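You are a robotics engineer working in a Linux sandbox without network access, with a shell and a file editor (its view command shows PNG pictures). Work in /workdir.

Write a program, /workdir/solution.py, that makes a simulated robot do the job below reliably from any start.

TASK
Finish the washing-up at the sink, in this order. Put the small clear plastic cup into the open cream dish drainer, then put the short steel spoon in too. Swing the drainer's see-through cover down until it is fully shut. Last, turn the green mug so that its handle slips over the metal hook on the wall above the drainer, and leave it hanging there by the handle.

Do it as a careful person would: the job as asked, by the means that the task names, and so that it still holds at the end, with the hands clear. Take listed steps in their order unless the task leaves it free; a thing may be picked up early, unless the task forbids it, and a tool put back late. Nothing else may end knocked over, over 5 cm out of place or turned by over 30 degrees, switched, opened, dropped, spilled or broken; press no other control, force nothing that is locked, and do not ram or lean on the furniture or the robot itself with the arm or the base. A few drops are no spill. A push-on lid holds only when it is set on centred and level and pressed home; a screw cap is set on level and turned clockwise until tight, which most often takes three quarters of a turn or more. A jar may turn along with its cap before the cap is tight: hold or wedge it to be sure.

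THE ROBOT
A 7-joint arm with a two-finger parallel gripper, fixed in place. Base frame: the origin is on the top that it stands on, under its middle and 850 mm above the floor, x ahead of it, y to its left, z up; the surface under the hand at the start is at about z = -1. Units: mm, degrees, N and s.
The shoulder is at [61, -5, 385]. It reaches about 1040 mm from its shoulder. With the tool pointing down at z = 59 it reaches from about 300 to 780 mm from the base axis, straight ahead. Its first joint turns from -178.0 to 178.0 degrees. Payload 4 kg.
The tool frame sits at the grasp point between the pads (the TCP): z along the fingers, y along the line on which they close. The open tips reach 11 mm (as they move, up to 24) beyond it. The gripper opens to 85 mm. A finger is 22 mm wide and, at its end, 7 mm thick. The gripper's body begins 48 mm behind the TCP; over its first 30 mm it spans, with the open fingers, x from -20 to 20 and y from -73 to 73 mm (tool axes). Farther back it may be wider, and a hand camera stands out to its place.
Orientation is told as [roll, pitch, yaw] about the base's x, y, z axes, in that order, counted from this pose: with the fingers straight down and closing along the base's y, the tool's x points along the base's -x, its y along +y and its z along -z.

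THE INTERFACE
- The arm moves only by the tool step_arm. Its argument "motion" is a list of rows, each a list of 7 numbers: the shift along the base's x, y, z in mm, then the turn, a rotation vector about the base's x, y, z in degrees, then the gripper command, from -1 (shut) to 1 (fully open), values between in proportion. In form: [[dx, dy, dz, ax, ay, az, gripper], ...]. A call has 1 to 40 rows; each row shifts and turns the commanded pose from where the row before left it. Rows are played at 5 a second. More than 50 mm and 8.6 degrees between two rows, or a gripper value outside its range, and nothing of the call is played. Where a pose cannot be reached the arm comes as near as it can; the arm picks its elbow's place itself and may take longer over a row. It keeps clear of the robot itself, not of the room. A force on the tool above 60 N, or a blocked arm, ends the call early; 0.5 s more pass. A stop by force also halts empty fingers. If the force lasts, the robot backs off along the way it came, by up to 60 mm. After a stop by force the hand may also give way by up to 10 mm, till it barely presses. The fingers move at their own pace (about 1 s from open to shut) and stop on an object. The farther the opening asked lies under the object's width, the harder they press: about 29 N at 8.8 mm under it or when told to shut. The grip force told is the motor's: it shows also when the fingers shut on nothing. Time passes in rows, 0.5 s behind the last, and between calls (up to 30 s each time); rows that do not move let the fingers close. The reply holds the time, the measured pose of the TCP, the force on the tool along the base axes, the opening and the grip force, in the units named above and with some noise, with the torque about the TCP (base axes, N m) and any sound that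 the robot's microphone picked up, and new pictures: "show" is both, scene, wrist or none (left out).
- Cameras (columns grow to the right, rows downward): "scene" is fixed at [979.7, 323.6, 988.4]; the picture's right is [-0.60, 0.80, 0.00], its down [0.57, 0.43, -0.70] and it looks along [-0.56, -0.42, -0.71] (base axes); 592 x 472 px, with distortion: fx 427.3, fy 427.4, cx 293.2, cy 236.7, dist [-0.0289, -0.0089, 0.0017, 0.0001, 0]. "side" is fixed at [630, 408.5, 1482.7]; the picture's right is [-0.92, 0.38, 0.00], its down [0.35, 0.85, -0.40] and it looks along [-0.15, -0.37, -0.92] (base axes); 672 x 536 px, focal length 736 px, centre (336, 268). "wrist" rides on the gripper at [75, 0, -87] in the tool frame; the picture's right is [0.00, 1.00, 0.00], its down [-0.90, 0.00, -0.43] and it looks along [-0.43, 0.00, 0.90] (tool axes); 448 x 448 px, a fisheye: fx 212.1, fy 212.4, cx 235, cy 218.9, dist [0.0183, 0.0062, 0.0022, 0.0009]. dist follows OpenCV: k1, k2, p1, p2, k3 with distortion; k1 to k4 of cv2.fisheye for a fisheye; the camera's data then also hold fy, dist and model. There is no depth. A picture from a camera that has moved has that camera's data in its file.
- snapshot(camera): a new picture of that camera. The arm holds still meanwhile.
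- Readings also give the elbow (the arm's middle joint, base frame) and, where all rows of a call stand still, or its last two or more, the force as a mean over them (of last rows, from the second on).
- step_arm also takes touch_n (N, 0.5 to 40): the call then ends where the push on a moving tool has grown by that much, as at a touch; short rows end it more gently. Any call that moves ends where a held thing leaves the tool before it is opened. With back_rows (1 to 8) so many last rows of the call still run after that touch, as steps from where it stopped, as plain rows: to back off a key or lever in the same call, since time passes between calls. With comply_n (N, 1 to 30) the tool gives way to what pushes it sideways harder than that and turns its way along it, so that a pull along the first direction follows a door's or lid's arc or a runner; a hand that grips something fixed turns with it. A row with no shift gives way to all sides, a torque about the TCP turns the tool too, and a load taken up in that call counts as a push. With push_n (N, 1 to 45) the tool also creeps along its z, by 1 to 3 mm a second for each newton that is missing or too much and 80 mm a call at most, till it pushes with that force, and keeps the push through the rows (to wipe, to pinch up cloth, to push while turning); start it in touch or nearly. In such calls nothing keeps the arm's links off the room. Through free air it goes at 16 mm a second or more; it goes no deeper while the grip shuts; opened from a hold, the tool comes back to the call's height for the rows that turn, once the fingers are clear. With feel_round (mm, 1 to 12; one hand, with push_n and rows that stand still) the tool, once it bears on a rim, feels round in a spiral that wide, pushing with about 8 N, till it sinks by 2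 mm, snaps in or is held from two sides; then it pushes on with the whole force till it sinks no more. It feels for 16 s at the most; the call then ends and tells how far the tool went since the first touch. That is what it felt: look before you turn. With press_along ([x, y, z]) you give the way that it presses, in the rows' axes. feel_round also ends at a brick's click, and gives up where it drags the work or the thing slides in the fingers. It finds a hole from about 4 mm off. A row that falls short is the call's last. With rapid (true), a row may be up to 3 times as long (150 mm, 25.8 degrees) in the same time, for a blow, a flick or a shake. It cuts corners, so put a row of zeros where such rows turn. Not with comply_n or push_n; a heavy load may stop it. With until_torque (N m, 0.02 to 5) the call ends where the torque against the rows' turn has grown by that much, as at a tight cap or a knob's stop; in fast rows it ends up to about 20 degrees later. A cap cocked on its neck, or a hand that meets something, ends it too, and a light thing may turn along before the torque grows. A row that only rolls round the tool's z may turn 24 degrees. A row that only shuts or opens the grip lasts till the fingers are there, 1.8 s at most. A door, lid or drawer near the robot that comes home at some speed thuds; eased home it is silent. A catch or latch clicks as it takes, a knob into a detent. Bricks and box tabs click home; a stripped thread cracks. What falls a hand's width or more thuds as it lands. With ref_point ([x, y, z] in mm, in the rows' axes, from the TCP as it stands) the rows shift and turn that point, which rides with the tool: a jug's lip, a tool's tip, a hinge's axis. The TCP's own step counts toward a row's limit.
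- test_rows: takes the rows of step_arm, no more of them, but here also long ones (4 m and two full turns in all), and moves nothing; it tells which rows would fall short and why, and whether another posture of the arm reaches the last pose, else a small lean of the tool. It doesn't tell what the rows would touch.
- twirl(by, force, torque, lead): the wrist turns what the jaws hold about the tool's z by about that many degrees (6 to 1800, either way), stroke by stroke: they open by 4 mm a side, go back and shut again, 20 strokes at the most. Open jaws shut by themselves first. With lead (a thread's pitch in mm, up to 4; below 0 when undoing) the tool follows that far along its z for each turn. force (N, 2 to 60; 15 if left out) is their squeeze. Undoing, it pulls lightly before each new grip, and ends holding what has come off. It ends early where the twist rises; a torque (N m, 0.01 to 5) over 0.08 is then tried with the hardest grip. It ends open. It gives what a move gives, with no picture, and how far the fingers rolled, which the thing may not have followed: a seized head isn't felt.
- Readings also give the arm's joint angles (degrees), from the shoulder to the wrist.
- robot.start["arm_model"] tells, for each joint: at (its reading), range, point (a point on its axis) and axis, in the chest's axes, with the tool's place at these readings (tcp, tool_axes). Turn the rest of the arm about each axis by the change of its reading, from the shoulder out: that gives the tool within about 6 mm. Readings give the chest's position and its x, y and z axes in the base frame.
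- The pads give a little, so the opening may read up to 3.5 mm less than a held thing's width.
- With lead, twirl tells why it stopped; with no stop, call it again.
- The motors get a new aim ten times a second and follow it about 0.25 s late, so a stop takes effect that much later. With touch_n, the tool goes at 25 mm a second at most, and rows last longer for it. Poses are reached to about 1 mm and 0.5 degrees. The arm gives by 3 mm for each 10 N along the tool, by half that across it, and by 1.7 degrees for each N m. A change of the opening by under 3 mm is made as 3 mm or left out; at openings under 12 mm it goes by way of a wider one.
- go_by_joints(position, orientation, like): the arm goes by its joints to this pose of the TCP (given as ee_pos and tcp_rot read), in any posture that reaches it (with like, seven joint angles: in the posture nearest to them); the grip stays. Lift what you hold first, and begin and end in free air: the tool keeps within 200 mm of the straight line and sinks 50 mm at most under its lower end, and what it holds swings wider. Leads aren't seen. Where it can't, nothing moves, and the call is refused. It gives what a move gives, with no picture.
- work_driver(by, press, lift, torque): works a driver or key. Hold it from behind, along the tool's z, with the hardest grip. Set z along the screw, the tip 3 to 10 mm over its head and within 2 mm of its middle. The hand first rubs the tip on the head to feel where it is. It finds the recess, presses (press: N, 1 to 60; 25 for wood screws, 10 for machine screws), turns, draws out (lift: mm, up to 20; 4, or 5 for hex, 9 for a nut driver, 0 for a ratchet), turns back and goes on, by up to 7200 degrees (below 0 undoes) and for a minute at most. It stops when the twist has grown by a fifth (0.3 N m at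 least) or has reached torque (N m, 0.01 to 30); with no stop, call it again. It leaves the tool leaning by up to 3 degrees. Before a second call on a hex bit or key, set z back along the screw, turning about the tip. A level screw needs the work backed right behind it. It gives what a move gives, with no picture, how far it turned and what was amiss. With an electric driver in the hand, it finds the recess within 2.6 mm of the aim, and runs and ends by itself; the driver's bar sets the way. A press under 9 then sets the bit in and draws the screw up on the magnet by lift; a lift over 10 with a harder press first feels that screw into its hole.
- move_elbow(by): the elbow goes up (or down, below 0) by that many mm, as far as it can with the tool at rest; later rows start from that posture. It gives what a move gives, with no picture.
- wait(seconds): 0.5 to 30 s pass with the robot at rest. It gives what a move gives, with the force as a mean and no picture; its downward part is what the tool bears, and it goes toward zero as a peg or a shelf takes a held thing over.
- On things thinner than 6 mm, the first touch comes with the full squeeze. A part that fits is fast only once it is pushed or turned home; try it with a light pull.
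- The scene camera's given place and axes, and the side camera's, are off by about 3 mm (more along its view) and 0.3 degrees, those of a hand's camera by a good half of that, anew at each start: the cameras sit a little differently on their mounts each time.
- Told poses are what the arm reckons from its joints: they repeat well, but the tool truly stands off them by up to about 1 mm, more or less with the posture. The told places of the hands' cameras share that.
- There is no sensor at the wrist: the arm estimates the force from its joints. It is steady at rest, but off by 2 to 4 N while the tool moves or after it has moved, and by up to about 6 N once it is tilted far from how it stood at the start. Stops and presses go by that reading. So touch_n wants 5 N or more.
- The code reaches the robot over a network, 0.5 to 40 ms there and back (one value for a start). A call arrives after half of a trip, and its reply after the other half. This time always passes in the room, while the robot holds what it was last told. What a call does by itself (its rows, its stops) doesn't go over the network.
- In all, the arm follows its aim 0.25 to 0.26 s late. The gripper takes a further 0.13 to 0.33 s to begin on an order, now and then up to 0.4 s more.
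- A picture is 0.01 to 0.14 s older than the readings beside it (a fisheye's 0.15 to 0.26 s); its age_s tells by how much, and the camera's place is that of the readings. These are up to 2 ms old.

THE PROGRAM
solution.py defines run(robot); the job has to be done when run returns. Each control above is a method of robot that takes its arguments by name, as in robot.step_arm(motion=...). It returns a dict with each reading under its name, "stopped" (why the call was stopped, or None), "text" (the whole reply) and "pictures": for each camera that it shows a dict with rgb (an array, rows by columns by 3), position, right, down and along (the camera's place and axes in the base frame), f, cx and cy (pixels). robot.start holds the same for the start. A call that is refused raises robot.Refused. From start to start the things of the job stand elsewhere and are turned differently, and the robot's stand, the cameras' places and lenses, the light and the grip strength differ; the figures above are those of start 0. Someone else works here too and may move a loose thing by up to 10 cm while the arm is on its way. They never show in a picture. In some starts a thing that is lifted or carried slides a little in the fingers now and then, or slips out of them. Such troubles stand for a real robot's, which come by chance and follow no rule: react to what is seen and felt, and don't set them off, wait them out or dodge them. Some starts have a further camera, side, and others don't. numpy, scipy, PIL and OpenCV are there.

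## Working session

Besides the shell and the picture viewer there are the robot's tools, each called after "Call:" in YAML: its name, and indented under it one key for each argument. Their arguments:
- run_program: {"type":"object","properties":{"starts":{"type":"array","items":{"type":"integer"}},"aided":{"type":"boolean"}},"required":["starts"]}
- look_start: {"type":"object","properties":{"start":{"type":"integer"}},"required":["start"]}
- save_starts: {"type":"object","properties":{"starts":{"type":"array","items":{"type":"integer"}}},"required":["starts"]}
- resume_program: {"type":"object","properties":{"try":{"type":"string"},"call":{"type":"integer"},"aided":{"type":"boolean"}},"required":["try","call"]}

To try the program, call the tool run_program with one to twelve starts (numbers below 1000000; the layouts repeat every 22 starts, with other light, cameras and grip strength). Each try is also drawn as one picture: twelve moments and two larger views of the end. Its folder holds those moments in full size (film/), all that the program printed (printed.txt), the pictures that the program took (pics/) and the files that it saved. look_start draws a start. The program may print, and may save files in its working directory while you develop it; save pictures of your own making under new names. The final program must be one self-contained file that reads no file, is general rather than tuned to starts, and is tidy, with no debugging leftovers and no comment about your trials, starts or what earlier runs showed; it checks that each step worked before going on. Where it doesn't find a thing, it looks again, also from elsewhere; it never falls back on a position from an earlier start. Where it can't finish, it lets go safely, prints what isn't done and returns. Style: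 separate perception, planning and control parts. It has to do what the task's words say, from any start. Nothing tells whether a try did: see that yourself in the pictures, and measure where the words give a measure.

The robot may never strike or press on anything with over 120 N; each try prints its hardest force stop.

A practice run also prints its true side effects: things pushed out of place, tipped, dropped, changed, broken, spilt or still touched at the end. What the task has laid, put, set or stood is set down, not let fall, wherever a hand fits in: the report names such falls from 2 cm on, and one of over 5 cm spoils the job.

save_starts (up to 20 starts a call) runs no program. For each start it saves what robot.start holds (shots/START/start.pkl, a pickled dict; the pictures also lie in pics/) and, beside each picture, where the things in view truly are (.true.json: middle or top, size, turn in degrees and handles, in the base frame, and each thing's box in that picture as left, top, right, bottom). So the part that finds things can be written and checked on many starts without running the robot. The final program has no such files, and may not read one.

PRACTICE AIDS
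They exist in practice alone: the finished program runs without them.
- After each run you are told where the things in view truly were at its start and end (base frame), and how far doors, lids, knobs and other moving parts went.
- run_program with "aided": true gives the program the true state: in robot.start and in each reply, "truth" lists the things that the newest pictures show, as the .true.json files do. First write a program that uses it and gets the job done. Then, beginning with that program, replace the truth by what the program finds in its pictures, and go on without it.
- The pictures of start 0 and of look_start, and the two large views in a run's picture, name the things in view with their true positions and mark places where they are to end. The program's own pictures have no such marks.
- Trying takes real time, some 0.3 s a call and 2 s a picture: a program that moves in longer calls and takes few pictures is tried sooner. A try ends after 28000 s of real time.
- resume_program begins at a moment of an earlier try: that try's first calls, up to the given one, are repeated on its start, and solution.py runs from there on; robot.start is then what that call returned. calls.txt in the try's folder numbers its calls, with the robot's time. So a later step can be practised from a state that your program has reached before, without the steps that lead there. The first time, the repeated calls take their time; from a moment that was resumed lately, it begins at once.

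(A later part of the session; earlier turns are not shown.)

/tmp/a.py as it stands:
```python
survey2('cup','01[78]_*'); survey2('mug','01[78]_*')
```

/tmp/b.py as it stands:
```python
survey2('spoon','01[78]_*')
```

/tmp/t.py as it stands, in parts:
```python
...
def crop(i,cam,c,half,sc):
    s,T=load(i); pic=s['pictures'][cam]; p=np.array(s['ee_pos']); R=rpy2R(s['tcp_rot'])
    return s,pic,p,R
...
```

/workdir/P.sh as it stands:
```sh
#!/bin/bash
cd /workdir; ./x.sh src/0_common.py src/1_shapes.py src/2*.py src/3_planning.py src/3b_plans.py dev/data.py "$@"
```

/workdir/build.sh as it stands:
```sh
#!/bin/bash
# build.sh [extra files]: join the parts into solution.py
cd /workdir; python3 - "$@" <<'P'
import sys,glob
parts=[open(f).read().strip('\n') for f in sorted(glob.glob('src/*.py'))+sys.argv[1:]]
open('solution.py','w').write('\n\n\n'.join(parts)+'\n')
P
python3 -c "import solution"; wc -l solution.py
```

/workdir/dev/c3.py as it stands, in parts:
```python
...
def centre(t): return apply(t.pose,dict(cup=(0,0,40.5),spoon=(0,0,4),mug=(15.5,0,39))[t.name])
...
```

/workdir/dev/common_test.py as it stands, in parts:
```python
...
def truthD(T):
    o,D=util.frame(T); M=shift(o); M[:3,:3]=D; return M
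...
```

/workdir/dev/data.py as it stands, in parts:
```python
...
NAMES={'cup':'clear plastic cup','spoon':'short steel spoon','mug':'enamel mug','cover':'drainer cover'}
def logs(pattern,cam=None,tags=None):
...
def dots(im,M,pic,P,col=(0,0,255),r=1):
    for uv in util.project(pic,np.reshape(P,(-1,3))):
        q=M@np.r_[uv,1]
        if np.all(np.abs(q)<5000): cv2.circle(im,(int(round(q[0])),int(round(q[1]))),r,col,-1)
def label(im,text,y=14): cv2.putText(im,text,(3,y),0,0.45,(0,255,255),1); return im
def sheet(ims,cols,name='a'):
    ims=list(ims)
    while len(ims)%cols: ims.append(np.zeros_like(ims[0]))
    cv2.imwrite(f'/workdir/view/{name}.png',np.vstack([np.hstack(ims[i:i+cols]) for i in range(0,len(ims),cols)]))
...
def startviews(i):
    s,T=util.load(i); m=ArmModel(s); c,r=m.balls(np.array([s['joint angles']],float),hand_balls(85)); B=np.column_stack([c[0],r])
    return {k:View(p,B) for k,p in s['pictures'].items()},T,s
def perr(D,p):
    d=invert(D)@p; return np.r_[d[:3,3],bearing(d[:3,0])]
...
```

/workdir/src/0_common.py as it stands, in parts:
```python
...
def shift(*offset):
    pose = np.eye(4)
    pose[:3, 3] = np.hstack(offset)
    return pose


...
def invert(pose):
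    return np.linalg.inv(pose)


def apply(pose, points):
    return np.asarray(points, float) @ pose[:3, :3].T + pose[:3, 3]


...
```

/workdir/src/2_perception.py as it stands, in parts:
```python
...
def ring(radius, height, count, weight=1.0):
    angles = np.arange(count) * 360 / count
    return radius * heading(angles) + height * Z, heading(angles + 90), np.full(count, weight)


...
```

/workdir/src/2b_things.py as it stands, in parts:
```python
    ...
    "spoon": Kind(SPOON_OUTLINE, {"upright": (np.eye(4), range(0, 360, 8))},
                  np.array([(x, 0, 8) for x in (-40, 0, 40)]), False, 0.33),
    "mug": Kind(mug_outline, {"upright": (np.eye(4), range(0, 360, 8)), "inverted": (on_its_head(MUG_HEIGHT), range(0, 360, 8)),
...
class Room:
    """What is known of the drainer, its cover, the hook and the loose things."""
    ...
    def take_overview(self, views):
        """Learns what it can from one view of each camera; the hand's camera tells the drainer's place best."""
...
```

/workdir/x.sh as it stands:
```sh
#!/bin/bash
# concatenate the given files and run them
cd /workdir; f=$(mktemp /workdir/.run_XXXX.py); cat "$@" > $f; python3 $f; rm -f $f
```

```bash
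cd /workdir && sed -i 's/False, 0.33)/False, 0.31)/' src/2b_things.py && ls shots | tr '\n' ' ' && cat > dev/p23.py <<'E'
def overview(ids):
  for i in ids:
    V,T,s=startviews(i); TD=truthD(T); r=Room(); t0=time.time(); r.take_overview(list(V.values())); out=f'{i:2d} {len(V)} D {perr(TD,r.drainer)[[0,1,3]]} cover {r.cover_angle} hook {None if r.hook is None else apply(invert(TD),r.hook[:3,3]).round()}'
    for name in ('mug','cup'):
        f=r.things.get(name); t=T.get(NAMES[name])
        out+=f' | {name} '+('none' if f is None else f"{f.score:.2f} d{np.linalg.norm(centre(f)-t['centre']):.0f}")
    print(out,'%.0fs'%(time.time()-t0),flush=True)
E
echo "overview(range(0,28,2))" > /tmp/a.py; echo "overview(range(1,28,2))" > /tmp/b.py
time (OMP_NUM_THREADS=1 ./P.sh dev/c3.py dev/p23.py /tmp/a.py > /tmp/a.txt 2>&1 & OMP_NUM_THREADS=1 ./P.sh dev/c3.py dev/p23.py /tmp/b.py > /tmp/b.txt 2>&1; wait); cat /tmp/a.txt /tmp/b.txt | sort -n | sed 's/  */ /g'
```

```text
0 1 10 11 12 13 14 15 16 17 18 19 2 20 21 22 23 24 25 26 27 3 4 5 6 7 8 9  0 3 D [-2.1 -3.6 -0. ] cover 112.0 hook [ 73. -179. 4.] | mug 0.60 d4 | cup 0.38 d3 4s
 1 3 D [-4. 0.6 -0.3] cover 112.0 hook [ 67. -175. -0.] | mug 0.57 d5 | cup 0.44 d2 5s
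 2 3 D [-0.5 1.5 0.3] cover 111.5 hook [ 70. -173. -1.] | mug 0.66 d5 | cup 0.62 d4 4s
 3 3 D [-1.1 -2.9 -0.4] cover 111.5 hook [ 72. -178. 0.] | mug 0.73 d1 | cup 0.48 d4 5s
 4 3 D [-2.5 0.9 -0.4] cover 111.5 hook [ 72. -175. 2.] | mug 0.65 d2 | cup 0.38 d1 4s
 5 3 D [-3.3 -1.8 0. ] cover 111.5 hook [ 71. -177. 0.] | mug 0.53 d3 | cup 0.46 d4 5s
 6 3 D [-0.3 1.1 0.6] cover 112.0 hook [ 79. -173. 0.] | mug 0.58 d4 | cup 0.34 d4 4s
 7 3 D [-5.3 -3.6 -0.6] cover 111.0 hook [ 65. -179. -0.] | mug 0.67 d7 | cup 0.49 d9 5s
 8 3 D [-2.4 -2.4 0.3] cover 111.5 hook [ 72. -177. 4.] | mug 0.68 d3 | cup 0.57 d3 4s
 9 3 D [-0.5 1.5 -0.3] cover 111.5 hook [ 72. -174. 7.] | mug 0.74 d2 | cup 0.49 d3 4s
10 3 D [-4.2 -1.8 -0.5] cover 111.5 hook [ 67. -177. 0.] | mug 0.55 d4 | cup 0.64 d5 5s
11 3 D [-3.3 0.2 -0.2] cover 112.0 hook [ 66. -175. 1.] | mug 0.65 d3 | cup 0.38 d3 5s
12 3 D [-4.4 -1.9 0.2] cover 111.5 hook [ 63. -177. -4.] | mug 0.76 d4 | cup 0.57 d7 5s
13 3 D [-2.2 -0.9 0.2] cover 111.5 hook [ 73. -176. -1.] | mug 0.53 d7 | cup 0.38 d3 5s
14 3 D [-1.6 -0.7 0.2] cover 111.5 hook [ 76. -175. 6.] | mug 0.65 d3 | cup 0.60 d4 5s
15 3 D [ 0.1 -0.7 -0.1] cover 111.5 hook [ 75. -176. 1.] | mug 0.66 d3 | cup 0.60 d2 5s
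16 3 D [-3.2 -1. -0.5] cover 111.5 hook [ 71. -177. 3.] | mug 0.70 d4 | cup 0.43 d2 5s
17 3 D [ 0.3 -0.5 -0. ] cover 111.5 hook [ 69. -176. -3.] | mug 0.54 d1 | cup 0.44 d2 5s
18 3 D [ 2.5 -1.9 0.2] cover 111.5 hook [ 76. -177. -2.] | mug 0.62 d3 | cup 0.42 d2 5s
19 3 D [-2.9 -3.7 -0.1] cover 111.0 hook [ 69. -179. 0.] | mug 0.71 d3 | cup 0.56 d5 5s
20 3 D [-2. 3.1 -0.3] cover 111.5 hook [ 68. -172. -6.] | mug 0.49 d6 | cup 0.54 d2 5s
21 3 D [-4.3 -2.4 -0.2] cover 111.5 hook [ 68. -178. -1.] | mug 0.58 d6 | cup 0.49 d3 5s
22 3 D [-3.2 -0.5 -0.4] cover 111.5 hook [ 70. -176. -4.] | mug 0.74 d4 | cup 0.55 d3 5s
23 3 D [-0.1 1.9 -0.2] cover 111.0 hook [ 77. -173. 3.] | mug 0.55 d2 | cup 0.59 d2 5s
24 3 D [-4.4 0.6 0.2] cover 111.5 hook [ 67. -174. 1.] | mug 0.56 d6 | cup 0.56 d7 5s
25 3 D [-0.2 -2.2 0.1] cover 112.0 hook [ 73. -177. -1.] | mug 0.65 d2 | cup 0.52 d4 5s
26 3 D [-2.4 2. -0.1] cover 111.5 hook [ 72. -173. -2.] | mug 0.52 d3 | cup 0.37 d3 5s
27 3 D [-2.9 -1.1 0.2] cover 111.5 hook [ 71. -176. -2.] | mug 0.62 d6 | cup 0.51 d5 5s
real	1m12.987s
user	2m18.763s
sys	0m1.171s
```

```bash
cd /workdir && sed 's/V,T,s=startviews(i);/V,T,s=startviews(i); V.pop("side");/' dev/p23.py > /tmp/p23.py; (OMP_NUM_THREADS=1 ./P.sh dev/c3.py /tmp/p23.py /tmp/a.py > /tmp/a.txt 2>&1 & OMP_NUM_THREADS=1 ./P.sh dev/c3.py /tmp/p23.py /tmp/b.py > /tmp/b.txt 2>&1; wait); cat /tmp/a.txt /tmp/b.txt | sort -n | sed 's/  */ /g; s/D \[[^]]*\]//' | paste - - ; ./MM.sh 'seed=5,move=0.5'; ./build.sh dev/debug.py
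```

```text
 0 2  cover 112.0 hook [ 73. -179. 4.] | mug 0.51 d4 | cup 0.35 d4 3s	 1 2  cover 111.5 hook [ 67. -175. -0.] | mug 0.57 d5 | cup 0.41 d3 3s
 2 2  cover 111.0 hook [ 70. -173. -1.] | mug 0.66 d5 | cup 0.30 d4 3s	 3 2  cover 111.5 hook [ 72. -178. 0.] | mug 0.52 d4 | cup 0.19 d2 3s
 4 2  cover 111.5 hook [ 72. -175. 2.] | mug 0.65 d2 | cup 0.33 d2 3s	 5 2  cover 111.5 hook [ 71. -177. 0.] | mug 0.53 d3 | cup none 3s
 6 2  cover 112.0 hook [ 79. -173. 0.] | mug 0.54 d3 | cup 0.34 d4 3s	 7 2  cover 111.5 hook [ 65. -179. -0.] | mug 0.59 d9 | cup 0.29 d6 3s
 8 2  cover 111.5 hook [ 72. -177. 4.] | mug 0.59 d4 | cup 0.25 d1 4s	 9 2  cover 112.5 hook [ 72. -174. 7.] | mug 0.48 d8 | cup 0.49 d5 4s
10 2  cover 111.5 hook [ 67. -177. 0.] | mug 0.55 d4 | cup 0.23 d3 3s	11 2  cover 112.0 hook [ 66. -175. 1.] | mug 0.54 d4 | cup 0.36 d3 3s
12 2  cover 111.0 hook [ 63. -177. -4.] | mug 0.60 d11 | cup 0.29 d9 3s	13 2  cover 111.5 hook [ 73. -176. -1.] | mug 0.53 d7 | cup 0.27 d3 3s
14 2  cover 112.0 hook [ 76. -175. 6.] | mug 0.65 d3 | cup 0.24 d6 3s	15 2  cover 112.0 hook [ 75. -176. 1.] | mug 0.66 d3 | cup 0.34 d3 2s
16 2  cover 111.5 hook [ 71. -177. 3.] | mug 0.70 d4 | cup 0.31 d2 2s	17 2  cover 111.0 hook [ 69. -176. -3.] | mug 0.52 d2 | cup 0.37 d2 2s
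18 2  cover 111.5 hook [ 76. -177. -2.] | mug 0.62 d3 | cup 0.34 d6 2s	19 2  cover 111.5 hook [ 69. -179. 0.] | mug 0.56 d5 | cup 0.30 d2 3s
20 2  cover 111.0 hook [ 68. -172. -6.] | mug 0.49 d6 | cup 0.37 d3 3s	21 2  cover 111.5 hook [ 68. -178. -1.] | mug 0.58 d6 | cup 0.33 d3 3s
22 2  cover 111.5 hook [ 70. -176. -4.] | mug 0.59 d5 | cup 0.28 d1 3s	23 2  cover 112.0 hook [ 77. -173. 3.] | mug 0.55 d2 | cup 0.32 d5 3s
24 2  cover 111.5 hook [ 67. -174. 1.] | mug 0.56 d6 | cup 0.37 d4 3s	25 2  cover 111.5 hook [ 73. -177. -1.] | mug 0.65 d2 | cup 0.33 d2 3s
26 2  cover 111.5 hook [ 72. -173. -2.] | mug 0.52 d3 | cup 0.33 d2 3s	27 2  cover 111.5 hook [ 71. -176. -2.] | mug 0.62 d6 | cup 0.34 d4 3s
clean: 22
1741 solution.py
```

Call:
run_program:
  starts: [40,41,42,43,44,45,46,47,48,49,50,51]
  aided: false

```text
start 40: the program ran to its end; ended at 219 s after 111 calls; force stops 0; side effects: none; picture: runs/019_start40/film.png
truly, at the start (base frame, mm): clear plastic cup middle [375.0, 482.0, 44.0], turned -114.0 degrees; dish drainer top [337.0, 141.0, 18.0], turned -45.0 degrees; short steel spoon middle [302.0, 434.0, 7.0], turned 45.0 degrees; drainer cover middle [453.0, 152.0, 421.0], turned to 112.0 degrees (shut 0.0, open 112.0); enamel mug middle [591.0, 386.0, 42.0], turned 158.0 degrees; drainer wall hook top [614.0, 93.0, 486.0], turned -135.0 degrees; covered dish drainer middle [436.0, 170.0, 140.0], turned -45.0 degrees
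truly, at the end (base frame, mm): clear plastic cup middle [346.0, 100.0, 58.0], turned -98.0 degrees; dish drainer top [335.0, 144.0, 18.0], turned -45.0 degrees; short steel spoon middle [307.0, 176.0, 21.0], turned -20.0 degrees; drainer cover middle [364.0, 243.0, 221.0], turned to -0.0 degrees (shut 0.0, open 112.0); enamel mug middle [605.0, 97.0, 440.0], turned 20.0 degrees; drainer wall hook top [614.0, 93.0, 486.0], turned -135.0 degrees
truly, parts that move: drainer cover turns from 0 (shut) to 112 (open) degrees: 112 at the start, -0 to 112 on the way, -0 at the end; kitchen tap lever turns from 0 (shut) to 80 (open) degrees: 0 at the start, 0 to 0 on the way, 0 at the end
Done: cup and spoon are in the drainer, its cover is shut and the mug hangs on the hook.
end t 218.8 drainer [456.3 149.6   0. ] 44.6

start 41: the program ran to its end; ended at 227 s after 110 calls; force stops 0; side effects: none; picture: runs/019_start41/film.png
truly, at the start (base frame, mm): clear plastic cup middle [441.0, 482.0, 44.0], turned 140.0 degrees; dish drainer top [372.0, 106.0, 18.0], turned -45.0 degrees; short steel spoon middle [337.0, 398.0, 7.0], turned 45.0 degrees; drainer cover middle [488.0, 117.0, 421.0], turned to 112.0 degrees (shut 0.0, open 112.0); enamel mug middle [633.0, 329.0, 42.0], turned -45.0 degrees; drainer wall hook top [649.0, 58.0, 486.0], turned -135.0 degrees; covered dish drainer middle [471.0, 134.0, 140.0], turned -45.0 degrees
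truly, at the end (base frame, mm): clear plastic cup middle [392.0, 66.0, 58.0], turned 154.0 degrees; dish drainer top [372.0, 105.0, 18.0], turned -45.0 degrees; short steel spoon middle [344.0, 133.0, 21.0], turned -20.0 degrees; drainer cover middle [401.0, 204.0, 221.0], turned to -0.0 degrees (shut 0.0, open 112.0); enamel mug middle [636.0, 65.0, 443.0], turned -4.0 degrees; drainer wall hook top [649.0, 58.0, 486.0], turned -135.0 degrees
truly, parts that move: drainer cover turns from 0 (shut) to 112 (open) degrees: 112 at the start, -0 to 112 on the way, -0 at the end; kitchen tap lever turns from 0 (shut) to 80 (open) degrees: 0 at the start, 0 to 0 on the way, 0 at the end
Done: cup and spoon are in the drainer, its cover is shut and the mug hangs on the hook.
end t 226.9 drainer [492.7 110.6   0. ] 44.7

start 42: the program ran to its end; ended at 281 s after 133 calls; force stops 0; side effects: none; picture: runs/019_start42/film.png
truly, at the start (base frame, mm): clear plastic cup middle [485.0, 502.0, 44.0], turned 159.0 degrees; dish drainer top [337.0, 141.0, 18.0], turned -45.0 degrees; short steel spoon middle [302.0, 434.0, 7.0], turned 45.0 degrees; drainer cover middle [453.0, 152.0, 421.0], turned to 112.0 degrees (shut 0.0, open 112.0); enamel mug middle [598.0, 364.0, 42.0], turned -45.0 degrees; drainer wall hook top [614.0, 93.0, 486.0], turned -135.0 degrees
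truly, at the end (base frame, mm): clear plastic cup middle [347.0, 107.0, 58.0], turned 139.0 degrees; dish drainer top [332.0, 146.0, 18.0], turned -45.0 degrees; short steel spoon middle [298.0, 170.0, 23.0], turned 160.0 degrees; drainer cover middle [361.0, 244.0, 221.0], turned to -0.0 degrees (shut 0.0, open 112.0); enamel mug middle [599.0, 101.0, 443.0], turned -5.0 degrees; drainer wall hook top [614.0, 93.0, 486.0], turned -135.0 degrees
truly, parts that move: drainer cover turns from 0 (shut) to 112 (open) degrees: 112 at the start, -0 to 112 on the way, -0 at the end; kitchen tap lever turns from 0 (shut) to 80 (open) degrees: 0 at the start, 0 to 0 on the way, 0 at the end
Mishap: the spoon slipped out of the fingers
Done: cup and spoon are in the drainer, its cover is shut and the mug hangs on the hook.
end t 280.9 drainer [452.  150.7   0. ] 44.8

start 43: the program ran to its end; ended at 461 s after 213 calls; force stops 0; side effects: none; picture: runs/019_start43/film.png
truly, at the start (base frame, mm): clear plastic cup middle [513.0, 528.0, 44.0], turned 36.0 degrees; dish drainer top [372.0, 177.0, 18.0], turned -45.0 degrees; short steel spoon middle [337.0, 469.0, 7.0], turned 45.0 degrees; drainer cover middle [488.0, 188.0, 421.0], turned to 112.0 degrees (shut 0.0, open 112.0); enamel mug middle [668.0, 405.0, 42.0], turned -59.0 degrees; drainer wall hook top [649.0, 129.0, 486.0], turned -135.0 degrees
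truly, at the end (base frame, mm): clear plastic cup middle [384.0, 130.0, 58.0], turned -6.0 degrees; dish drainer top [373.0, 176.0, 18.0], turned -45.0 degrees; short steel spoon middle [346.0, 209.0, 21.0], turned -21.0 degrees; drainer cover middle [402.0, 275.0, 221.0], turned to -0.0 degrees (shut 0.0, open 112.0); enamel mug middle [788.0, 688.0, -130.0], turned -172.0 degrees; drainer wall hook top [649.0, 129.0, 486.0], turned -135.0 degrees; covered dish drainer middle [472.0, 204.0, 140.0], turned -45.0 degrees
truly, parts that move: drainer cover turns from 0 (shut) to 112 (open) degrees: 112 at the start, -0 to 112 on the way, -0 at the end; kitchen tap lever turns from 0 (shut) to 80 (open) degrees: 0 at the start, 0 to 0 on the way, 0 at the end
Mishap: the mug slipped out of the fingers
Mishap: the mug was not found
Mishap: the mug was not found
Stopped, as the mug was not found. Not done: hanging up the mug.
end t 461.4 drainer [493.4 182.8   0. ] 44.9

start 44: the program ran to its end; ended at 251 s after 110 calls; force stops 0; side effects: none; picture: runs/019_start44/film.png
truly, at the start (base frame, mm): clear plastic cup middle [729.0, 51.0, 44.0], turned -93.0 degrees; dish drainer top [388.0, -88.0, 18.0], turned -90.0 degrees; short steel spoon middle [570.0, 143.0, 7.0], turned 0.0 degrees; drainer cover middle [478.0, -163.0, 421.0], turned to 112.0 degrees (shut 0.0, open 112.0); enamel mug middle [743.0, -105.0, 42.0], turned 95.0 degrees; drainer wall hook top [550.0, -318.0, 486.0], turned -180.0 degrees
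truly, at the end (base frame, mm): clear plastic cup middle [373.0, -134.0, 58.0], turned -139.0 degrees; dish drainer top [388.0, -89.0, 18.0], turned -90.0 degrees; short steel spoon middle [390.0, -50.0, 21.0], turned -65.0 degrees; drainer cover middle [478.0, -39.0, 221.0], turned to -0.0 degrees (shut 0.0, open 112.0); enamel mug middle [544.0, -304.0, 442.0], turned -41.0 degrees; drainer wall hook top [550.0, -318.0, 486.0], turned -180.0 degrees
truly, parts that move: drainer cover turns from 0 (shut) to 112 (open) degrees: 112 at the start, -0 to 112 on the way, -0 at the end; kitchen tap lever turns from 0 (shut) to 80 (open) degrees: 0 at the start, 0 to 0 on the way, 0 at the end
Done: cup and spoon are in the drainer, its cover is shut and the mug hangs on the hook.
end t 251.3 drainer [ 478.  -170.1    0. ] 0.2

start 45: the program ran to its end; ended at 249 s after 112 calls; force stops 0; side effects: none; picture: runs/019_start45/film.png
truly, at the start (base frame, mm): clear plastic cup middle [524.0, 459.0, 44.0], turned 65.0 degrees; dish drainer top [337.0, 141.0, 18.0], turned -45.0 degrees; short steel spoon middle [302.0, 434.0, 7.0], turned 45.0 degrees; drainer cover middle [453.0, 152.0, 421.0], turned to 112.0 degrees (shut 0.0, open 112.0); enamel mug middle [598.0, 364.0, 42.0], turned -45.0 degrees; drainer wall hook top [614.0, 93.0, 486.0], turned -135.0 degrees
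truly, at the end (base frame, mm): clear plastic cup middle [360.0, 100.0, 58.0], turned 64.0 degrees; dish drainer top [337.0, 143.0, 18.0], turned -45.0 degrees; short steel spoon middle [294.0, 184.0, 21.0], turned -81.0 degrees; drainer cover middle [366.0, 241.0, 221.0], turned to -0.0 degrees (shut 0.0, open 112.0); enamel mug middle [600.0, 100.0, 443.0], turned -2.0 degrees; drainer wall hook top [614.0, 93.0, 486.0], turned -135.0 degrees
truly, parts that move: drainer cover turns from 0 (shut) to 112 (open) degrees: 112 at the start, -0 to 112 on the way, -0 at the end; kitchen tap lever turns from 0 (shut) to 80 (open) degrees: 0 at the start, 0 to 0 on the way, 0 at the end
Done: cup and spoon are in the drainer, its cover is shut and the mug hangs on the hook.
end t 248.7 drainer [457.8 148.3   0. ] 44.7

start 46: the program ran to its end; ended at 236 s after 112 calls; force stops 0; side effects: none; picture: runs/019_start46/film.png
truly, at the start (base frame, mm): clear plastic cup middle [409.0, 448.0, 44.0], turned 48.0 degrees; dish drainer top [372.0, 106.0, 18.0], turned -45.0 degrees; short steel spoon middle [337.0, 398.0, 7.0], turned 45.0 degrees; drainer cover middle [488.0, 117.0, 421.0], turned to 112.0 degrees (shut 0.0, open 112.0); enamel mug middle [633.0, 329.0, 42.0], turned -45.0 degrees; drainer wall hook top [649.0, 58.0, 486.0], turned -135.0 degrees; covered dish drainer middle [471.0, 134.0, 140.0], turned -45.0 degrees
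truly, at the end (base frame, mm): clear plastic cup middle [393.0, 65.0, 58.0], turned 60.0 degrees; dish drainer top [373.0, 105.0, 18.0], turned -45.0 degrees; short steel spoon middle [343.0, 134.0, 21.0], turned -21.0 degrees; drainer cover middle [402.0, 204.0, 221.0], turned to -0.0 degrees (shut 0.0, open 112.0); enamel mug middle [635.0, 65.0, 443.0], turned -3.0 degrees; drainer wall hook top [649.0, 58.0, 486.0], turned -135.0 degrees
truly, parts that move: drainer cover turns from 0 (shut) to 112 (open) degrees: 112 at the start, -0 to 112 on the way, -0 at the end; kitchen tap lever turns from 0 (shut) to 80 (open) degrees: 0 at the start, 0 to 0 on the way, 0 at the end
Done: cup and spoon are in the drainer, its cover is shut and the mug hangs on the hook.
end t 235.9 drainer [493.2 112.3   0. ] 44.7

start 47: the program ran to its end; ended at 354 s after 157 calls; force stops 0; side effects: none; picture: runs/019_start47/film.png
truly, at the start (base frame, mm): clear plastic cup middle [684.0, 61.0, 44.0], turned 20.0 degrees; dish drainer top [388.0, -138.0, 18.0], turned -90.0 degrees; short steel spoon middle [570.0, 93.0, 7.0], turned 0.0 degrees; drainer cover middle [478.0, -213.0, 421.0], turned to 112.0 degrees (shut 0.0, open 112.0); enamel mug middle [762.0, -197.0, 42.0], turned -87.0 degrees; drainer wall hook top [550.0, -368.0, 486.0], turned -180.0 degrees
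truly, at the end (base frame, mm): clear plastic cup middle [409.0, -255.0, 58.0], turned 19.0 degrees; dish drainer top [388.0, -138.0, 18.0], turned -90.0 degrees; short steel spoon middle [392.0, -100.0, 21.0], turned -65.0 degrees; drainer cover middle [478.0, -89.0, 221.0], turned to -0.0 degrees (shut 0.0, open 112.0); enamel mug middle [545.0, -352.0, 443.0], turned -52.0 degrees; drainer wall hook top [550.0, -368.0, 486.0], turned -180.0 degrees
truly, parts that move: drainer cover turns from 0 (shut) to 112 (open) degrees: 112 at the start, -0 to 112 on the way, -0 at the end; kitchen tap lever turns from 0 (shut) to 80 (open) degrees: 0 at the start, 0 to 0 on the way, 0 at the end
Mishap: the spoon slipped out of the fingers
Mishap: the mug slipped out of the fingers
Done: cup and spoon are in the drainer, its cover is shut and the mug hangs on the hook.
end t 354.1 drainer [ 479.5 -218.1    0. ] 0.0

start 48: the program ran to its end; ended at 237 s after 109 calls; force stops 0; side effects: none; picture: runs/019_start48/film.png
truly, at the start (base frame, mm): clear plastic cup middle [409.0, 534.0, 44.0], turned -162.0 degrees; dish drainer top [337.0, 141.0, 18.0], turned -45.0 degrees; short steel spoon middle [302.0, 434.0, 7.0], turned 45.0 degrees; drainer cover middle [453.0, 152.0, 421.0], turned to 112.0 degrees (shut 0.0, open 112.0); enamel mug middle [563.0, 411.0, 42.0], turned -58.0 degrees; drainer wall hook top [614.0, 93.0, 486.0], turned -135.0 degrees; covered dish drainer middle [436.0, 170.0, 140.0], turned -45.0 degrees
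truly, at the end (base frame, mm): clear plastic cup middle [350.0, 104.0, 58.0], turned 177.0 degrees; dish drainer top [334.0, 144.0, 18.0], turned -45.0 degrees; short steel spoon middle [303.0, 173.0, 21.0], turned -20.0 degrees; drainer cover middle [363.0, 242.0, 221.0], turned to -0.0 degrees (shut 0.0, open 112.0); enamel mug middle [599.0, 100.0, 443.0], turned -3.0 degrees; drainer wall hook top [614.0, 93.0, 486.0], turned -135.0 degrees
truly, parts that move: drainer cover turns from 0 (shut) to 112 (open) degrees: 112 at the start, -0 to 112 on the way, -0 at the end; kitchen tap lever turns from 0 (shut) to 80 (open) degrees: 0 at the start, 0 to 0 on the way, 0 at the end
Done: cup and spoon are in the drainer, its cover is shut and the mug hangs on the hook.
end t 237.0 drainer [454.2 149.3   0. ] 44.9

start 49: the program ran to its end; ended at 282 s after 133 calls; force stops 0; side effects: none; picture: runs/019_start49/film.png
truly, at the start (base frame, mm): clear plastic cup middle [375.0, 559.0, 44.0], turned -81.0 degrees; dish drainer top [301.0, 177.0, 18.0], turned -45.0 degrees; short steel spoon middle [266.0, 469.0, 7.0], turned 45.0 degrees; drainer cover middle [418.0, 188.0, 421.0], turned to 112.0 degrees (shut 0.0, open 112.0); enamel mug middle [562.0, 399.0, 42.0], turned -45.0 degrees; drainer wall hook top [578.0, 129.0, 486.0], turned -135.0 degrees
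truly, at the end (base frame, mm): clear plastic cup middle [319.0, 136.0, 58.0], turned -100.0 degrees; dish drainer top [301.0, 176.0, 18.0], turned -45.0 degrees; short steel spoon middle [270.0, 208.0, 21.0], turned -20.0 degrees; drainer cover middle [330.0, 275.0, 221.0], turned to -0.0 degrees (shut 0.0, open 112.0); enamel mug middle [566.0, 136.0, 443.0], turned -6.0 degrees; drainer wall hook top [578.0, 129.0, 486.0], turned -135.0 degrees
truly, parts that move: drainer cover turns from 0 (shut) to 112 (open) degrees: 112 at the start, -0 to 112 on the way, -0 at the end; kitchen tap lever turns from 0 (shut) to 80 (open) degrees: 0 at the start, 0 to 0 on the way, 0 at the end
Mishap: the fingers missed the mug
Done: cup and spoon are in the drainer, its cover is shut and the mug hangs on the hook.
end t 281.5 drainer [422.7 184.5   0. ] 45.3

start 50: the program ran to its end; ended at 225 s after 105 calls; force stops 0; side effects: none; picture: runs/019_start50/film.png
truly, at the start (base frame, mm): clear plastic cup middle [426.0, 592.0, 44.0], turned 87.0 degrees; dish drainer top [337.0, 212.0, 18.0], turned -45.0 degrees; short steel spoon middle [302.0, 504.0, 7.0], turned 45.0 degrees; drainer cover middle [453.0, 223.0, 421.0], turned to 112.0 degrees (shut 0.0, open 112.0); enamel mug middle [598.0, 435.0, 42.0], turned -45.0 degrees; drainer wall hook top [614.0, 164.0, 486.0], turned -135.0 degrees
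truly, at the end (base frame, mm): clear plastic cup middle [361.0, 173.0, 58.0], turned 44.0 degrees; dish drainer top [337.0, 211.0, 18.0], turned -45.0 degrees; short steel spoon middle [309.0, 242.0, 21.0], turned -19.0 degrees; drainer cover middle [365.0, 310.0, 221.0], turned to -0.0 degrees (shut 0.0, open 112.0); enamel mug middle [605.0, 167.0, 440.0], turned 20.0 degrees; drainer wall hook top [614.0, 164.0, 486.0], turned -135.0 degrees
truly, parts that move: drainer cover turns from 0 (shut) to 112 (open) degrees: 112 at the start, -0 to 112 on the way, -0 at the end; kitchen tap lever turns from 0 (shut) to 80 (open) degrees: 0 at the start, 0 to 0 on the way, 0 at the end
Done: cup and spoon are in the drainer, its cover is shut and the mug hangs on the hook.
end t 225.2 drainer [457.2 217.1   0. ] 45.0

start 51: the program ran to its end; ended at 299 s after 152 calls; force stops 0; side effects: none; picture: runs/019_start51/film.png
truly, at the start (base frame, mm): clear plastic cup middle [453.0, 490.0, 44.0], turned 60.0 degrees; dish drainer top [407.0, 141.0, 18.0], turned -45.0 degrees; short steel spoon middle [373.0, 434.0, 7.0], turned 45.0 degrees; drainer cover middle [524.0, 152.0, 421.0], turned to 112.0 degrees (shut 0.0, open 112.0); enamel mug middle [647.0, 406.0, 42.0], turned -119.0 degrees; drainer wall hook top [684.0, 93.0, 486.0], turned -135.0 degrees
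truly, at the end (base frame, mm): clear plastic cup middle [518.0, 66.0, 58.0], turned 81.0 degrees; dish drainer top [407.0, 142.0, 18.0], turned -45.0 degrees; short steel spoon middle [382.0, 173.0, 21.0], turned -20.0 degrees; drainer cover middle [436.0, 241.0, 221.0], turned to -0.0 degrees (shut 0.0, open 112.0); enamel mug middle [670.0, 102.0, 444.0], turned -12.0 degrees; drainer wall hook top [684.0, 93.0, 486.0], turned -135.0 degrees
truly, parts that move: drainer cover turns from 0 (shut) to 112 (open) degrees: 112 at the start, -0 to 112 on the way, -0 at the end; kitchen tap lever turns from 0 (shut) to 80 (open) degrees: 0 at the start, 0 to 0 on the way, 0 at the end
Mishap: the arm refused a move
Done: cup and spoon are in the drainer, its cover is shut and the mug hangs on the hook.
end t 299.0 drainer [526.4 148.3   0. ] 44.8
```

```bash
cd /workdir; cat tr.py | head -30; sed -n '/hang_mug/,$p' runs/019_start43/debug.txt | cut -c1-190 | head -40
```

```text
import sys,pickle
L=pickle.load(open(f'/workdir/runs/{sys.argv[1]}/log.pkl','rb')); last={}
for i,l in enumerate(L):
    out=[]
    for t in l['truth'] or []:
        v=(t.get('pivot') or t.get('centre') or t.get('top'),t.get('yaw'),t.get('tilt'),t.get('now'))
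        if t['name'] in ('clear plastic cup','dish drainer','short steel spoon','drainer cover','enamel mug') and last.get(t['name'])!=v:
            out.append(f"{t['name'].split()[-1]} {[x for x in v if x is not None]}"); last[t['name']]=v
    if out: print(i,'#',l['n'],l['tag'],'; '.join(out))
# 74 t169 pic 9 hang_mug.look_at_hook.look_from w34.8
     mug_hangs False (0.0s)
# 78 t175 pic 10 hang_mug.measure_hook.look_at_hook.look_from w34.8
     refine_hook [669.6 107.7   2. ] 44.4 0.54 (0.2s)
     find_hook [667.9 109.1   1.7] 44.8 0.53 (0.2s)
     refine_hook [666.9 110.1   1.7] 44.4 0.54 (0.5s)
# 83 t191 pic 11 hang_mug.take.locate.look_round.look_from w34.8
     find_thing mug upright 0.83 [281.7  49.9   3. ] yaw -102 (0.3s)
     choose_with_sequel n3 score 525 pen 0 q [ 41  76  24  20 -23  86  14] grip [-35.7  -9.6  72. ] [ 0.  0. -1.]  (5.8s)
# 90 t212 pic 12 hang_mug.take w34.8
     track_thing upright 0.74 [283.9  50.9   3. ] yaw -105 (0.1s)
# 92 t216 step hang_mug.take D [283.3  88.   74.5] F [1.1, -0.2, 1.6] w 34.8 free
     choose n8 score 268 pen 5 q [ 86  58 134 106 -91  87  72] grip [-35.7  -9.6  72. ] [ 0.  0. -1.] (22, 35) (0.4s)
# 95 t221 go_b hang_mug.present_mug D [285.8 123.1 174.5] F [0.4, 1.4, -4.6] w 0.0 ['heard: thud', 'stopped: the held thing left the tool; the commanded pose is now the measured on']
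Mishap: the mug slipped out of the fingers
# 102 t235 pic 13 hang_mug.look_at_hook.look_from w20.0
     mug_hangs False (0.0s)
# 106 t245 pic 14 hang_mug.measure_hook.look_at_hook.look_from w20.0
     refine_hook [668.6 109.7   1.2] 44.4 0.47 (0.2s)
     find_hook [668.6 109.8   1.2] 44.8 0.47 (0.2s)
     refine_hook [668.3 110.1   1.3] 44.4 0.52 (0.4s)
# 112 t256 pic 15 hang_mug.take.locate.look_round.look_from w20.0
     find_thing mug None (0.2s)
# 116 t261 pic 16 hang_mug.take.locate.look_round.look_from w20.0
     drainer [494.4 181.8   0. ] 44.8 moved [-0.1 -1.1  0. ] 0.0
     find_thing mug None (1.8s)
# 119 t268 pic 17 hang_mug.take.locate.look_round.look_from w20.0
     find_thing mug None (0.2s)
# 123 t274 pic 18 hang_mug.take.locate.look_round.look_from w20.0
     find_thing mug None (2.1s)
# 126 t282 pic 19 hang_mug.take.locate.look_round.look_from w20.0
     find_thing mug None (0.3s)
# 129 t287 pic 20 hang_mug.take.locate.look_round.look_from w20.0
     find_thing mug None (2.5s)
# 132 t295 pic 21 hang_mug.take.locate.look_round.look_from w20.0
     drainer [494.6 181.5   0. ] 44.6 moved [-0.  -0.4  0. ] -0.2
     find_thing mug None (0.0s)
# 136 t299 pic 22 hang_mug.take.locate.look_round.look_from w20.0
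     drainer [494.1 181.3   0. ] 44.6 moved [-0.6  0.2  0. ] 0.0
     find_thing mug None (0.1s)
```

```bash
cd /workdir && sed '/shut_cover/,$d' runs/019_start51/debug.txt | grep -v drainer | cut -c1-200; echo; sed '/shut_cover/,$d' runs/019_start47/debug.txt | grep -v ' drainer' | cut -c1-200
```

```text
     find_open_cover 112.00 0.88 (0.0s)
     find_open_cover 111.50 1.00 (0.0s)
     find_hook [701.3  70.3   3.6] 45.0 0.46 (0.2s)
     find_hook [705.2  72.6   1.8] 45.0 0.55 (0.2s)
     find_thing mug upright 0.58 [275.9 102.2   3. ] yaw -163 (0.6s)
     find_thing mug upright 0.54 [279.5 103.    3. ] yaw -168 (0.3s)
     find_thing cup upright 0.25 [185.  295.1   3. ] yaw 0 (0.2s)
     find_thing cup upright 0.63 [185.2 293.1   3. ] yaw 0 (0.3s)
# 5 t19 pic 0 put_in:cup.take.locate.look_round.look_from w85.0
     find_thing mug upright 0.62 [277.  108.8   3. ] yaw -162 (0.6s)
     find_thing cup upright 0.51 [185.  299.7   3. ] yaw 0 (0.1s)
     choose_with_sequel n7 score 526 pen 12 q [ 75  81  79  31 120 -96 -74] grip [33.9 11.2 75.7] [-0.1 -0.3 -1. ] goal [-108.   36.] 15 (2.1s)
# 12 t36 pic 1 put_in:cup.take w36.7
     track_thing upright 0.48 [188.4 296.4   3. ] yaw 0 (0.0s)
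# 14 t40 step put_in:cup.take D [222.2 307.5  78.3] F [2.2, -0.9, 0.2] w 36.7 free
     choose n3 score 278 pen 0 q [ 83  53  88 119 127 -55  11]  (0.1s)
# 19 t52 step put_in:cup.set_down D [-77.3  55.2  95.8] F [1.2, 1.1, -1.3] w 7.4 touched
# 23 t56 pic 2 put_in:cup w35.9
     track_thing upright 0.54 [-101.2   39.    18. ] yaw 15 (0.0s)
# 27 t64 pic 3 put_in:spoon.take.locate.look_round.look_from w35.9
     find_thing mug upright 0.70 [276.7 108.3   3. ] yaw -46 (0.5s)
     find_thing spoon upright 0.46 [ 89.  312.8   3. ] yaw 90 (1.6s)
     choose_with_sequel n7 score 508 pen 30 q [ 89  59  44  82 152 -56 -89] grip [ 8.2  0.  23.2] [-0.3  0.  -1. ] goal [-88. 122.] 25 (2.9s)
# 32 t75 pic 4 put_in:spoon.take w27.3
     track_thing upright 0.60 [ 90.2 310.6   3. ] yaw 90 (0.0s)
# 34 t79 step put_in:spoon.take D [ 89.9 319.1  35.3] F [-0.3, 1.3, -1.3] w 27.3 free
# 35 t81 step put_in:spoon.take D [ 90.5 319.7  28.8] F [-1.2, 0.6, -0.5] w 27.3 touched
     choose n3 score 266 pen 0 q [  75   51   64  109  142  -61 -105]  (0.1s)
# 40 t92 step put_in:spoon.set_down D [-81.1 124.8  45.8] F [0.7, 0.0, 1.3] w 14.8 touched
# 44 t96 pic 5 put_in:spoon w26.9
     track_thing upright 0.66 [-88.4 122.4  18. ] yaw 25 (0.1s)

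     find_open_cover 112.00 0.67 (0.0s)
     find_open_cover 111.50 0.87 (0.0s)
     find_hook [ 556.2 -395.2    2.8] 0.4 0.48 (0.2s)
     find_hook [ 548.6 -395.1   -2.6] 0.2 0.53 (0.2s)
     find_thing mug upright 0.61 [284.2  34.9   3. ] yaw -88 (0.8s)
     find_thing mug upright 0.63 [277.6  36.6   3. ] yaw -87 (0.3s)
     find_thing cup upright 0.27 [211.1 278.5   3. ] yaw -0 (0.2s)
     find_thing cup upright 0.34 [201.4 273.9   3. ] yaw -0 (0.3s)
# 6 t16 pic 0 put_in:cup.take.locate.look_round.look_from w85.2
     find_thing mug None (0.5s)
     find_thing cup upright 0.42 [207.5 282.9   3. ] yaw 0 (0.1s)
     choose_with_sequel n7 score 531 pen 10 q [ 37  81  82  46 119 -88 -52] grip [29.9 19.6 75.7] [ 0.  -0.3 -1. ] goal [-108.   36.] 0 (2.5s)
# 13 t33 pic 1 put_in:cup.take w36.3
     track_thing upright 0.45 [205.6 279.9   3. ] yaw 0 (0.0s)
# 15 t36 step put_in:cup.take D [235.2 299.   78.2] F [1.0, 1.8, -1.5] w 36.3 free
     choose n3 score 280 pen 0 q [ 40  55  91 123 125 -56  16]  (0.1s)
# 20 t48 step put_in:cup.set_down D [-78.9  54.7  95.4] F [0.3, 1.0, -0.2] w 7.1 touched
# 24 t53 pic 2 put_in:cup w36.0
     track_thing upright 0.46 [-104.    37.8   18. ] yaw 0 (0.0s)
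# 28 t61 pic 3 put_in:spoon.take.locate.look_round.look_from w36.0
     find_thing mug None (0.5s)
     find_thing spoon upright 0.42 [ 91.3 315.4   3. ] yaw 90 (2.1s)
     choose_with_sequel n7 score 511 pen 30 q [ 51  63  56  85 141 -59  99] grip [ 8.2  0.  23.2] [-0.3  0.  -1. ] goal [-88. 122.] 25 (1.4s)
# 33 t79 pic 4 put_in:spoon.take w26.7
     track_thing upright 0.48 [ 94.7 314.1   3. ] yaw 90 (0.0s)
# 35 t83 step put_in:spoon.take D [ 94.3 322.   35.6] F [1.4, 1.6, -1.3] w 26.7 free
# 36 t84 step put_in:spoon.take D [ 94.9 322.1  29. ] F [-0.1, 1.7, 1.2] w 26.7 touched
# 38 t88 step put_in:spoon.lift D [ 94.3 322.6 133. ] F [1.6, 2.0, -1.7] w 0.0 ['stopped in row 7: the held thing left the tool; the commanded pose is now the me']
Mishap: the spoon slipped out of the fingers
# 43 t94 pic 5 put_in:spoon.take.locate.look_round.look_from w20.1
     find_thing mug None (0.0s)
     find_thing spoon upright 0.41 [111.4 314.6   3. ] yaw 75 (1.7s)
     choose_with_sequel n7 score 505 pen 30 q [  44   65   51   74  145  -67 -100] grip [ 8.2  0.  23.2] [-0.3  0.  -1. ] goal [-88. 122.] 25 (2.1s)
# 48 t116 pic 6 put_in:spoon.take w26.7
     track_thing upright 0.54 [108.  311.7   3. ] yaw 74 (0.0s)
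# 50 t120 step put_in:spoon.take D [110.  318.8  35.8] F [-0.8, 2.2, -1.2] w 26.7 free
# 51 t121 step put_in:spoon.take D [110.6 319.8  29. ] F [0.1, 2.0, -0.5] w 26.7 touched
     choose n3 score 267 pen 0 q [  33   52   68  113  139  -61 -100]  (0.0s)
# 56 t132 step put_in:spoon.set_down D [-80.3 125.1  46.4] F [0.4, 1.1, 0.5] w 14.9 touched
# 60 t136 pic 7 put_in:spoon w26.7
     track_thing upright 0.57 [-88.2 123.3  18. ] yaw 25 (0.0s)
```

```bash
cd /workdir && cat > /tmp/a.py <<'E'
ims=[]
for run in ('019_start51','019_start47'):
    L=list(logs(run,'wrist'))
    for k,e in enumerate(L):
        if 2<=k<=(9 if '51' in run else 11) and not ('47' in run and k in (4,6)):
            D=e['drainer']; im,M=crop(e['pic'],apply(D,(-85,20,50)),110,330); dots(im,M,e['pic'],apply(D@shift(-104,38,18),ring(36,80,16)[0])); ims.append(label(im,e['id'][9:40]))
sheet(ims,4)
E
./P.sh /tmp/a.py
```

```text
(no output)
```

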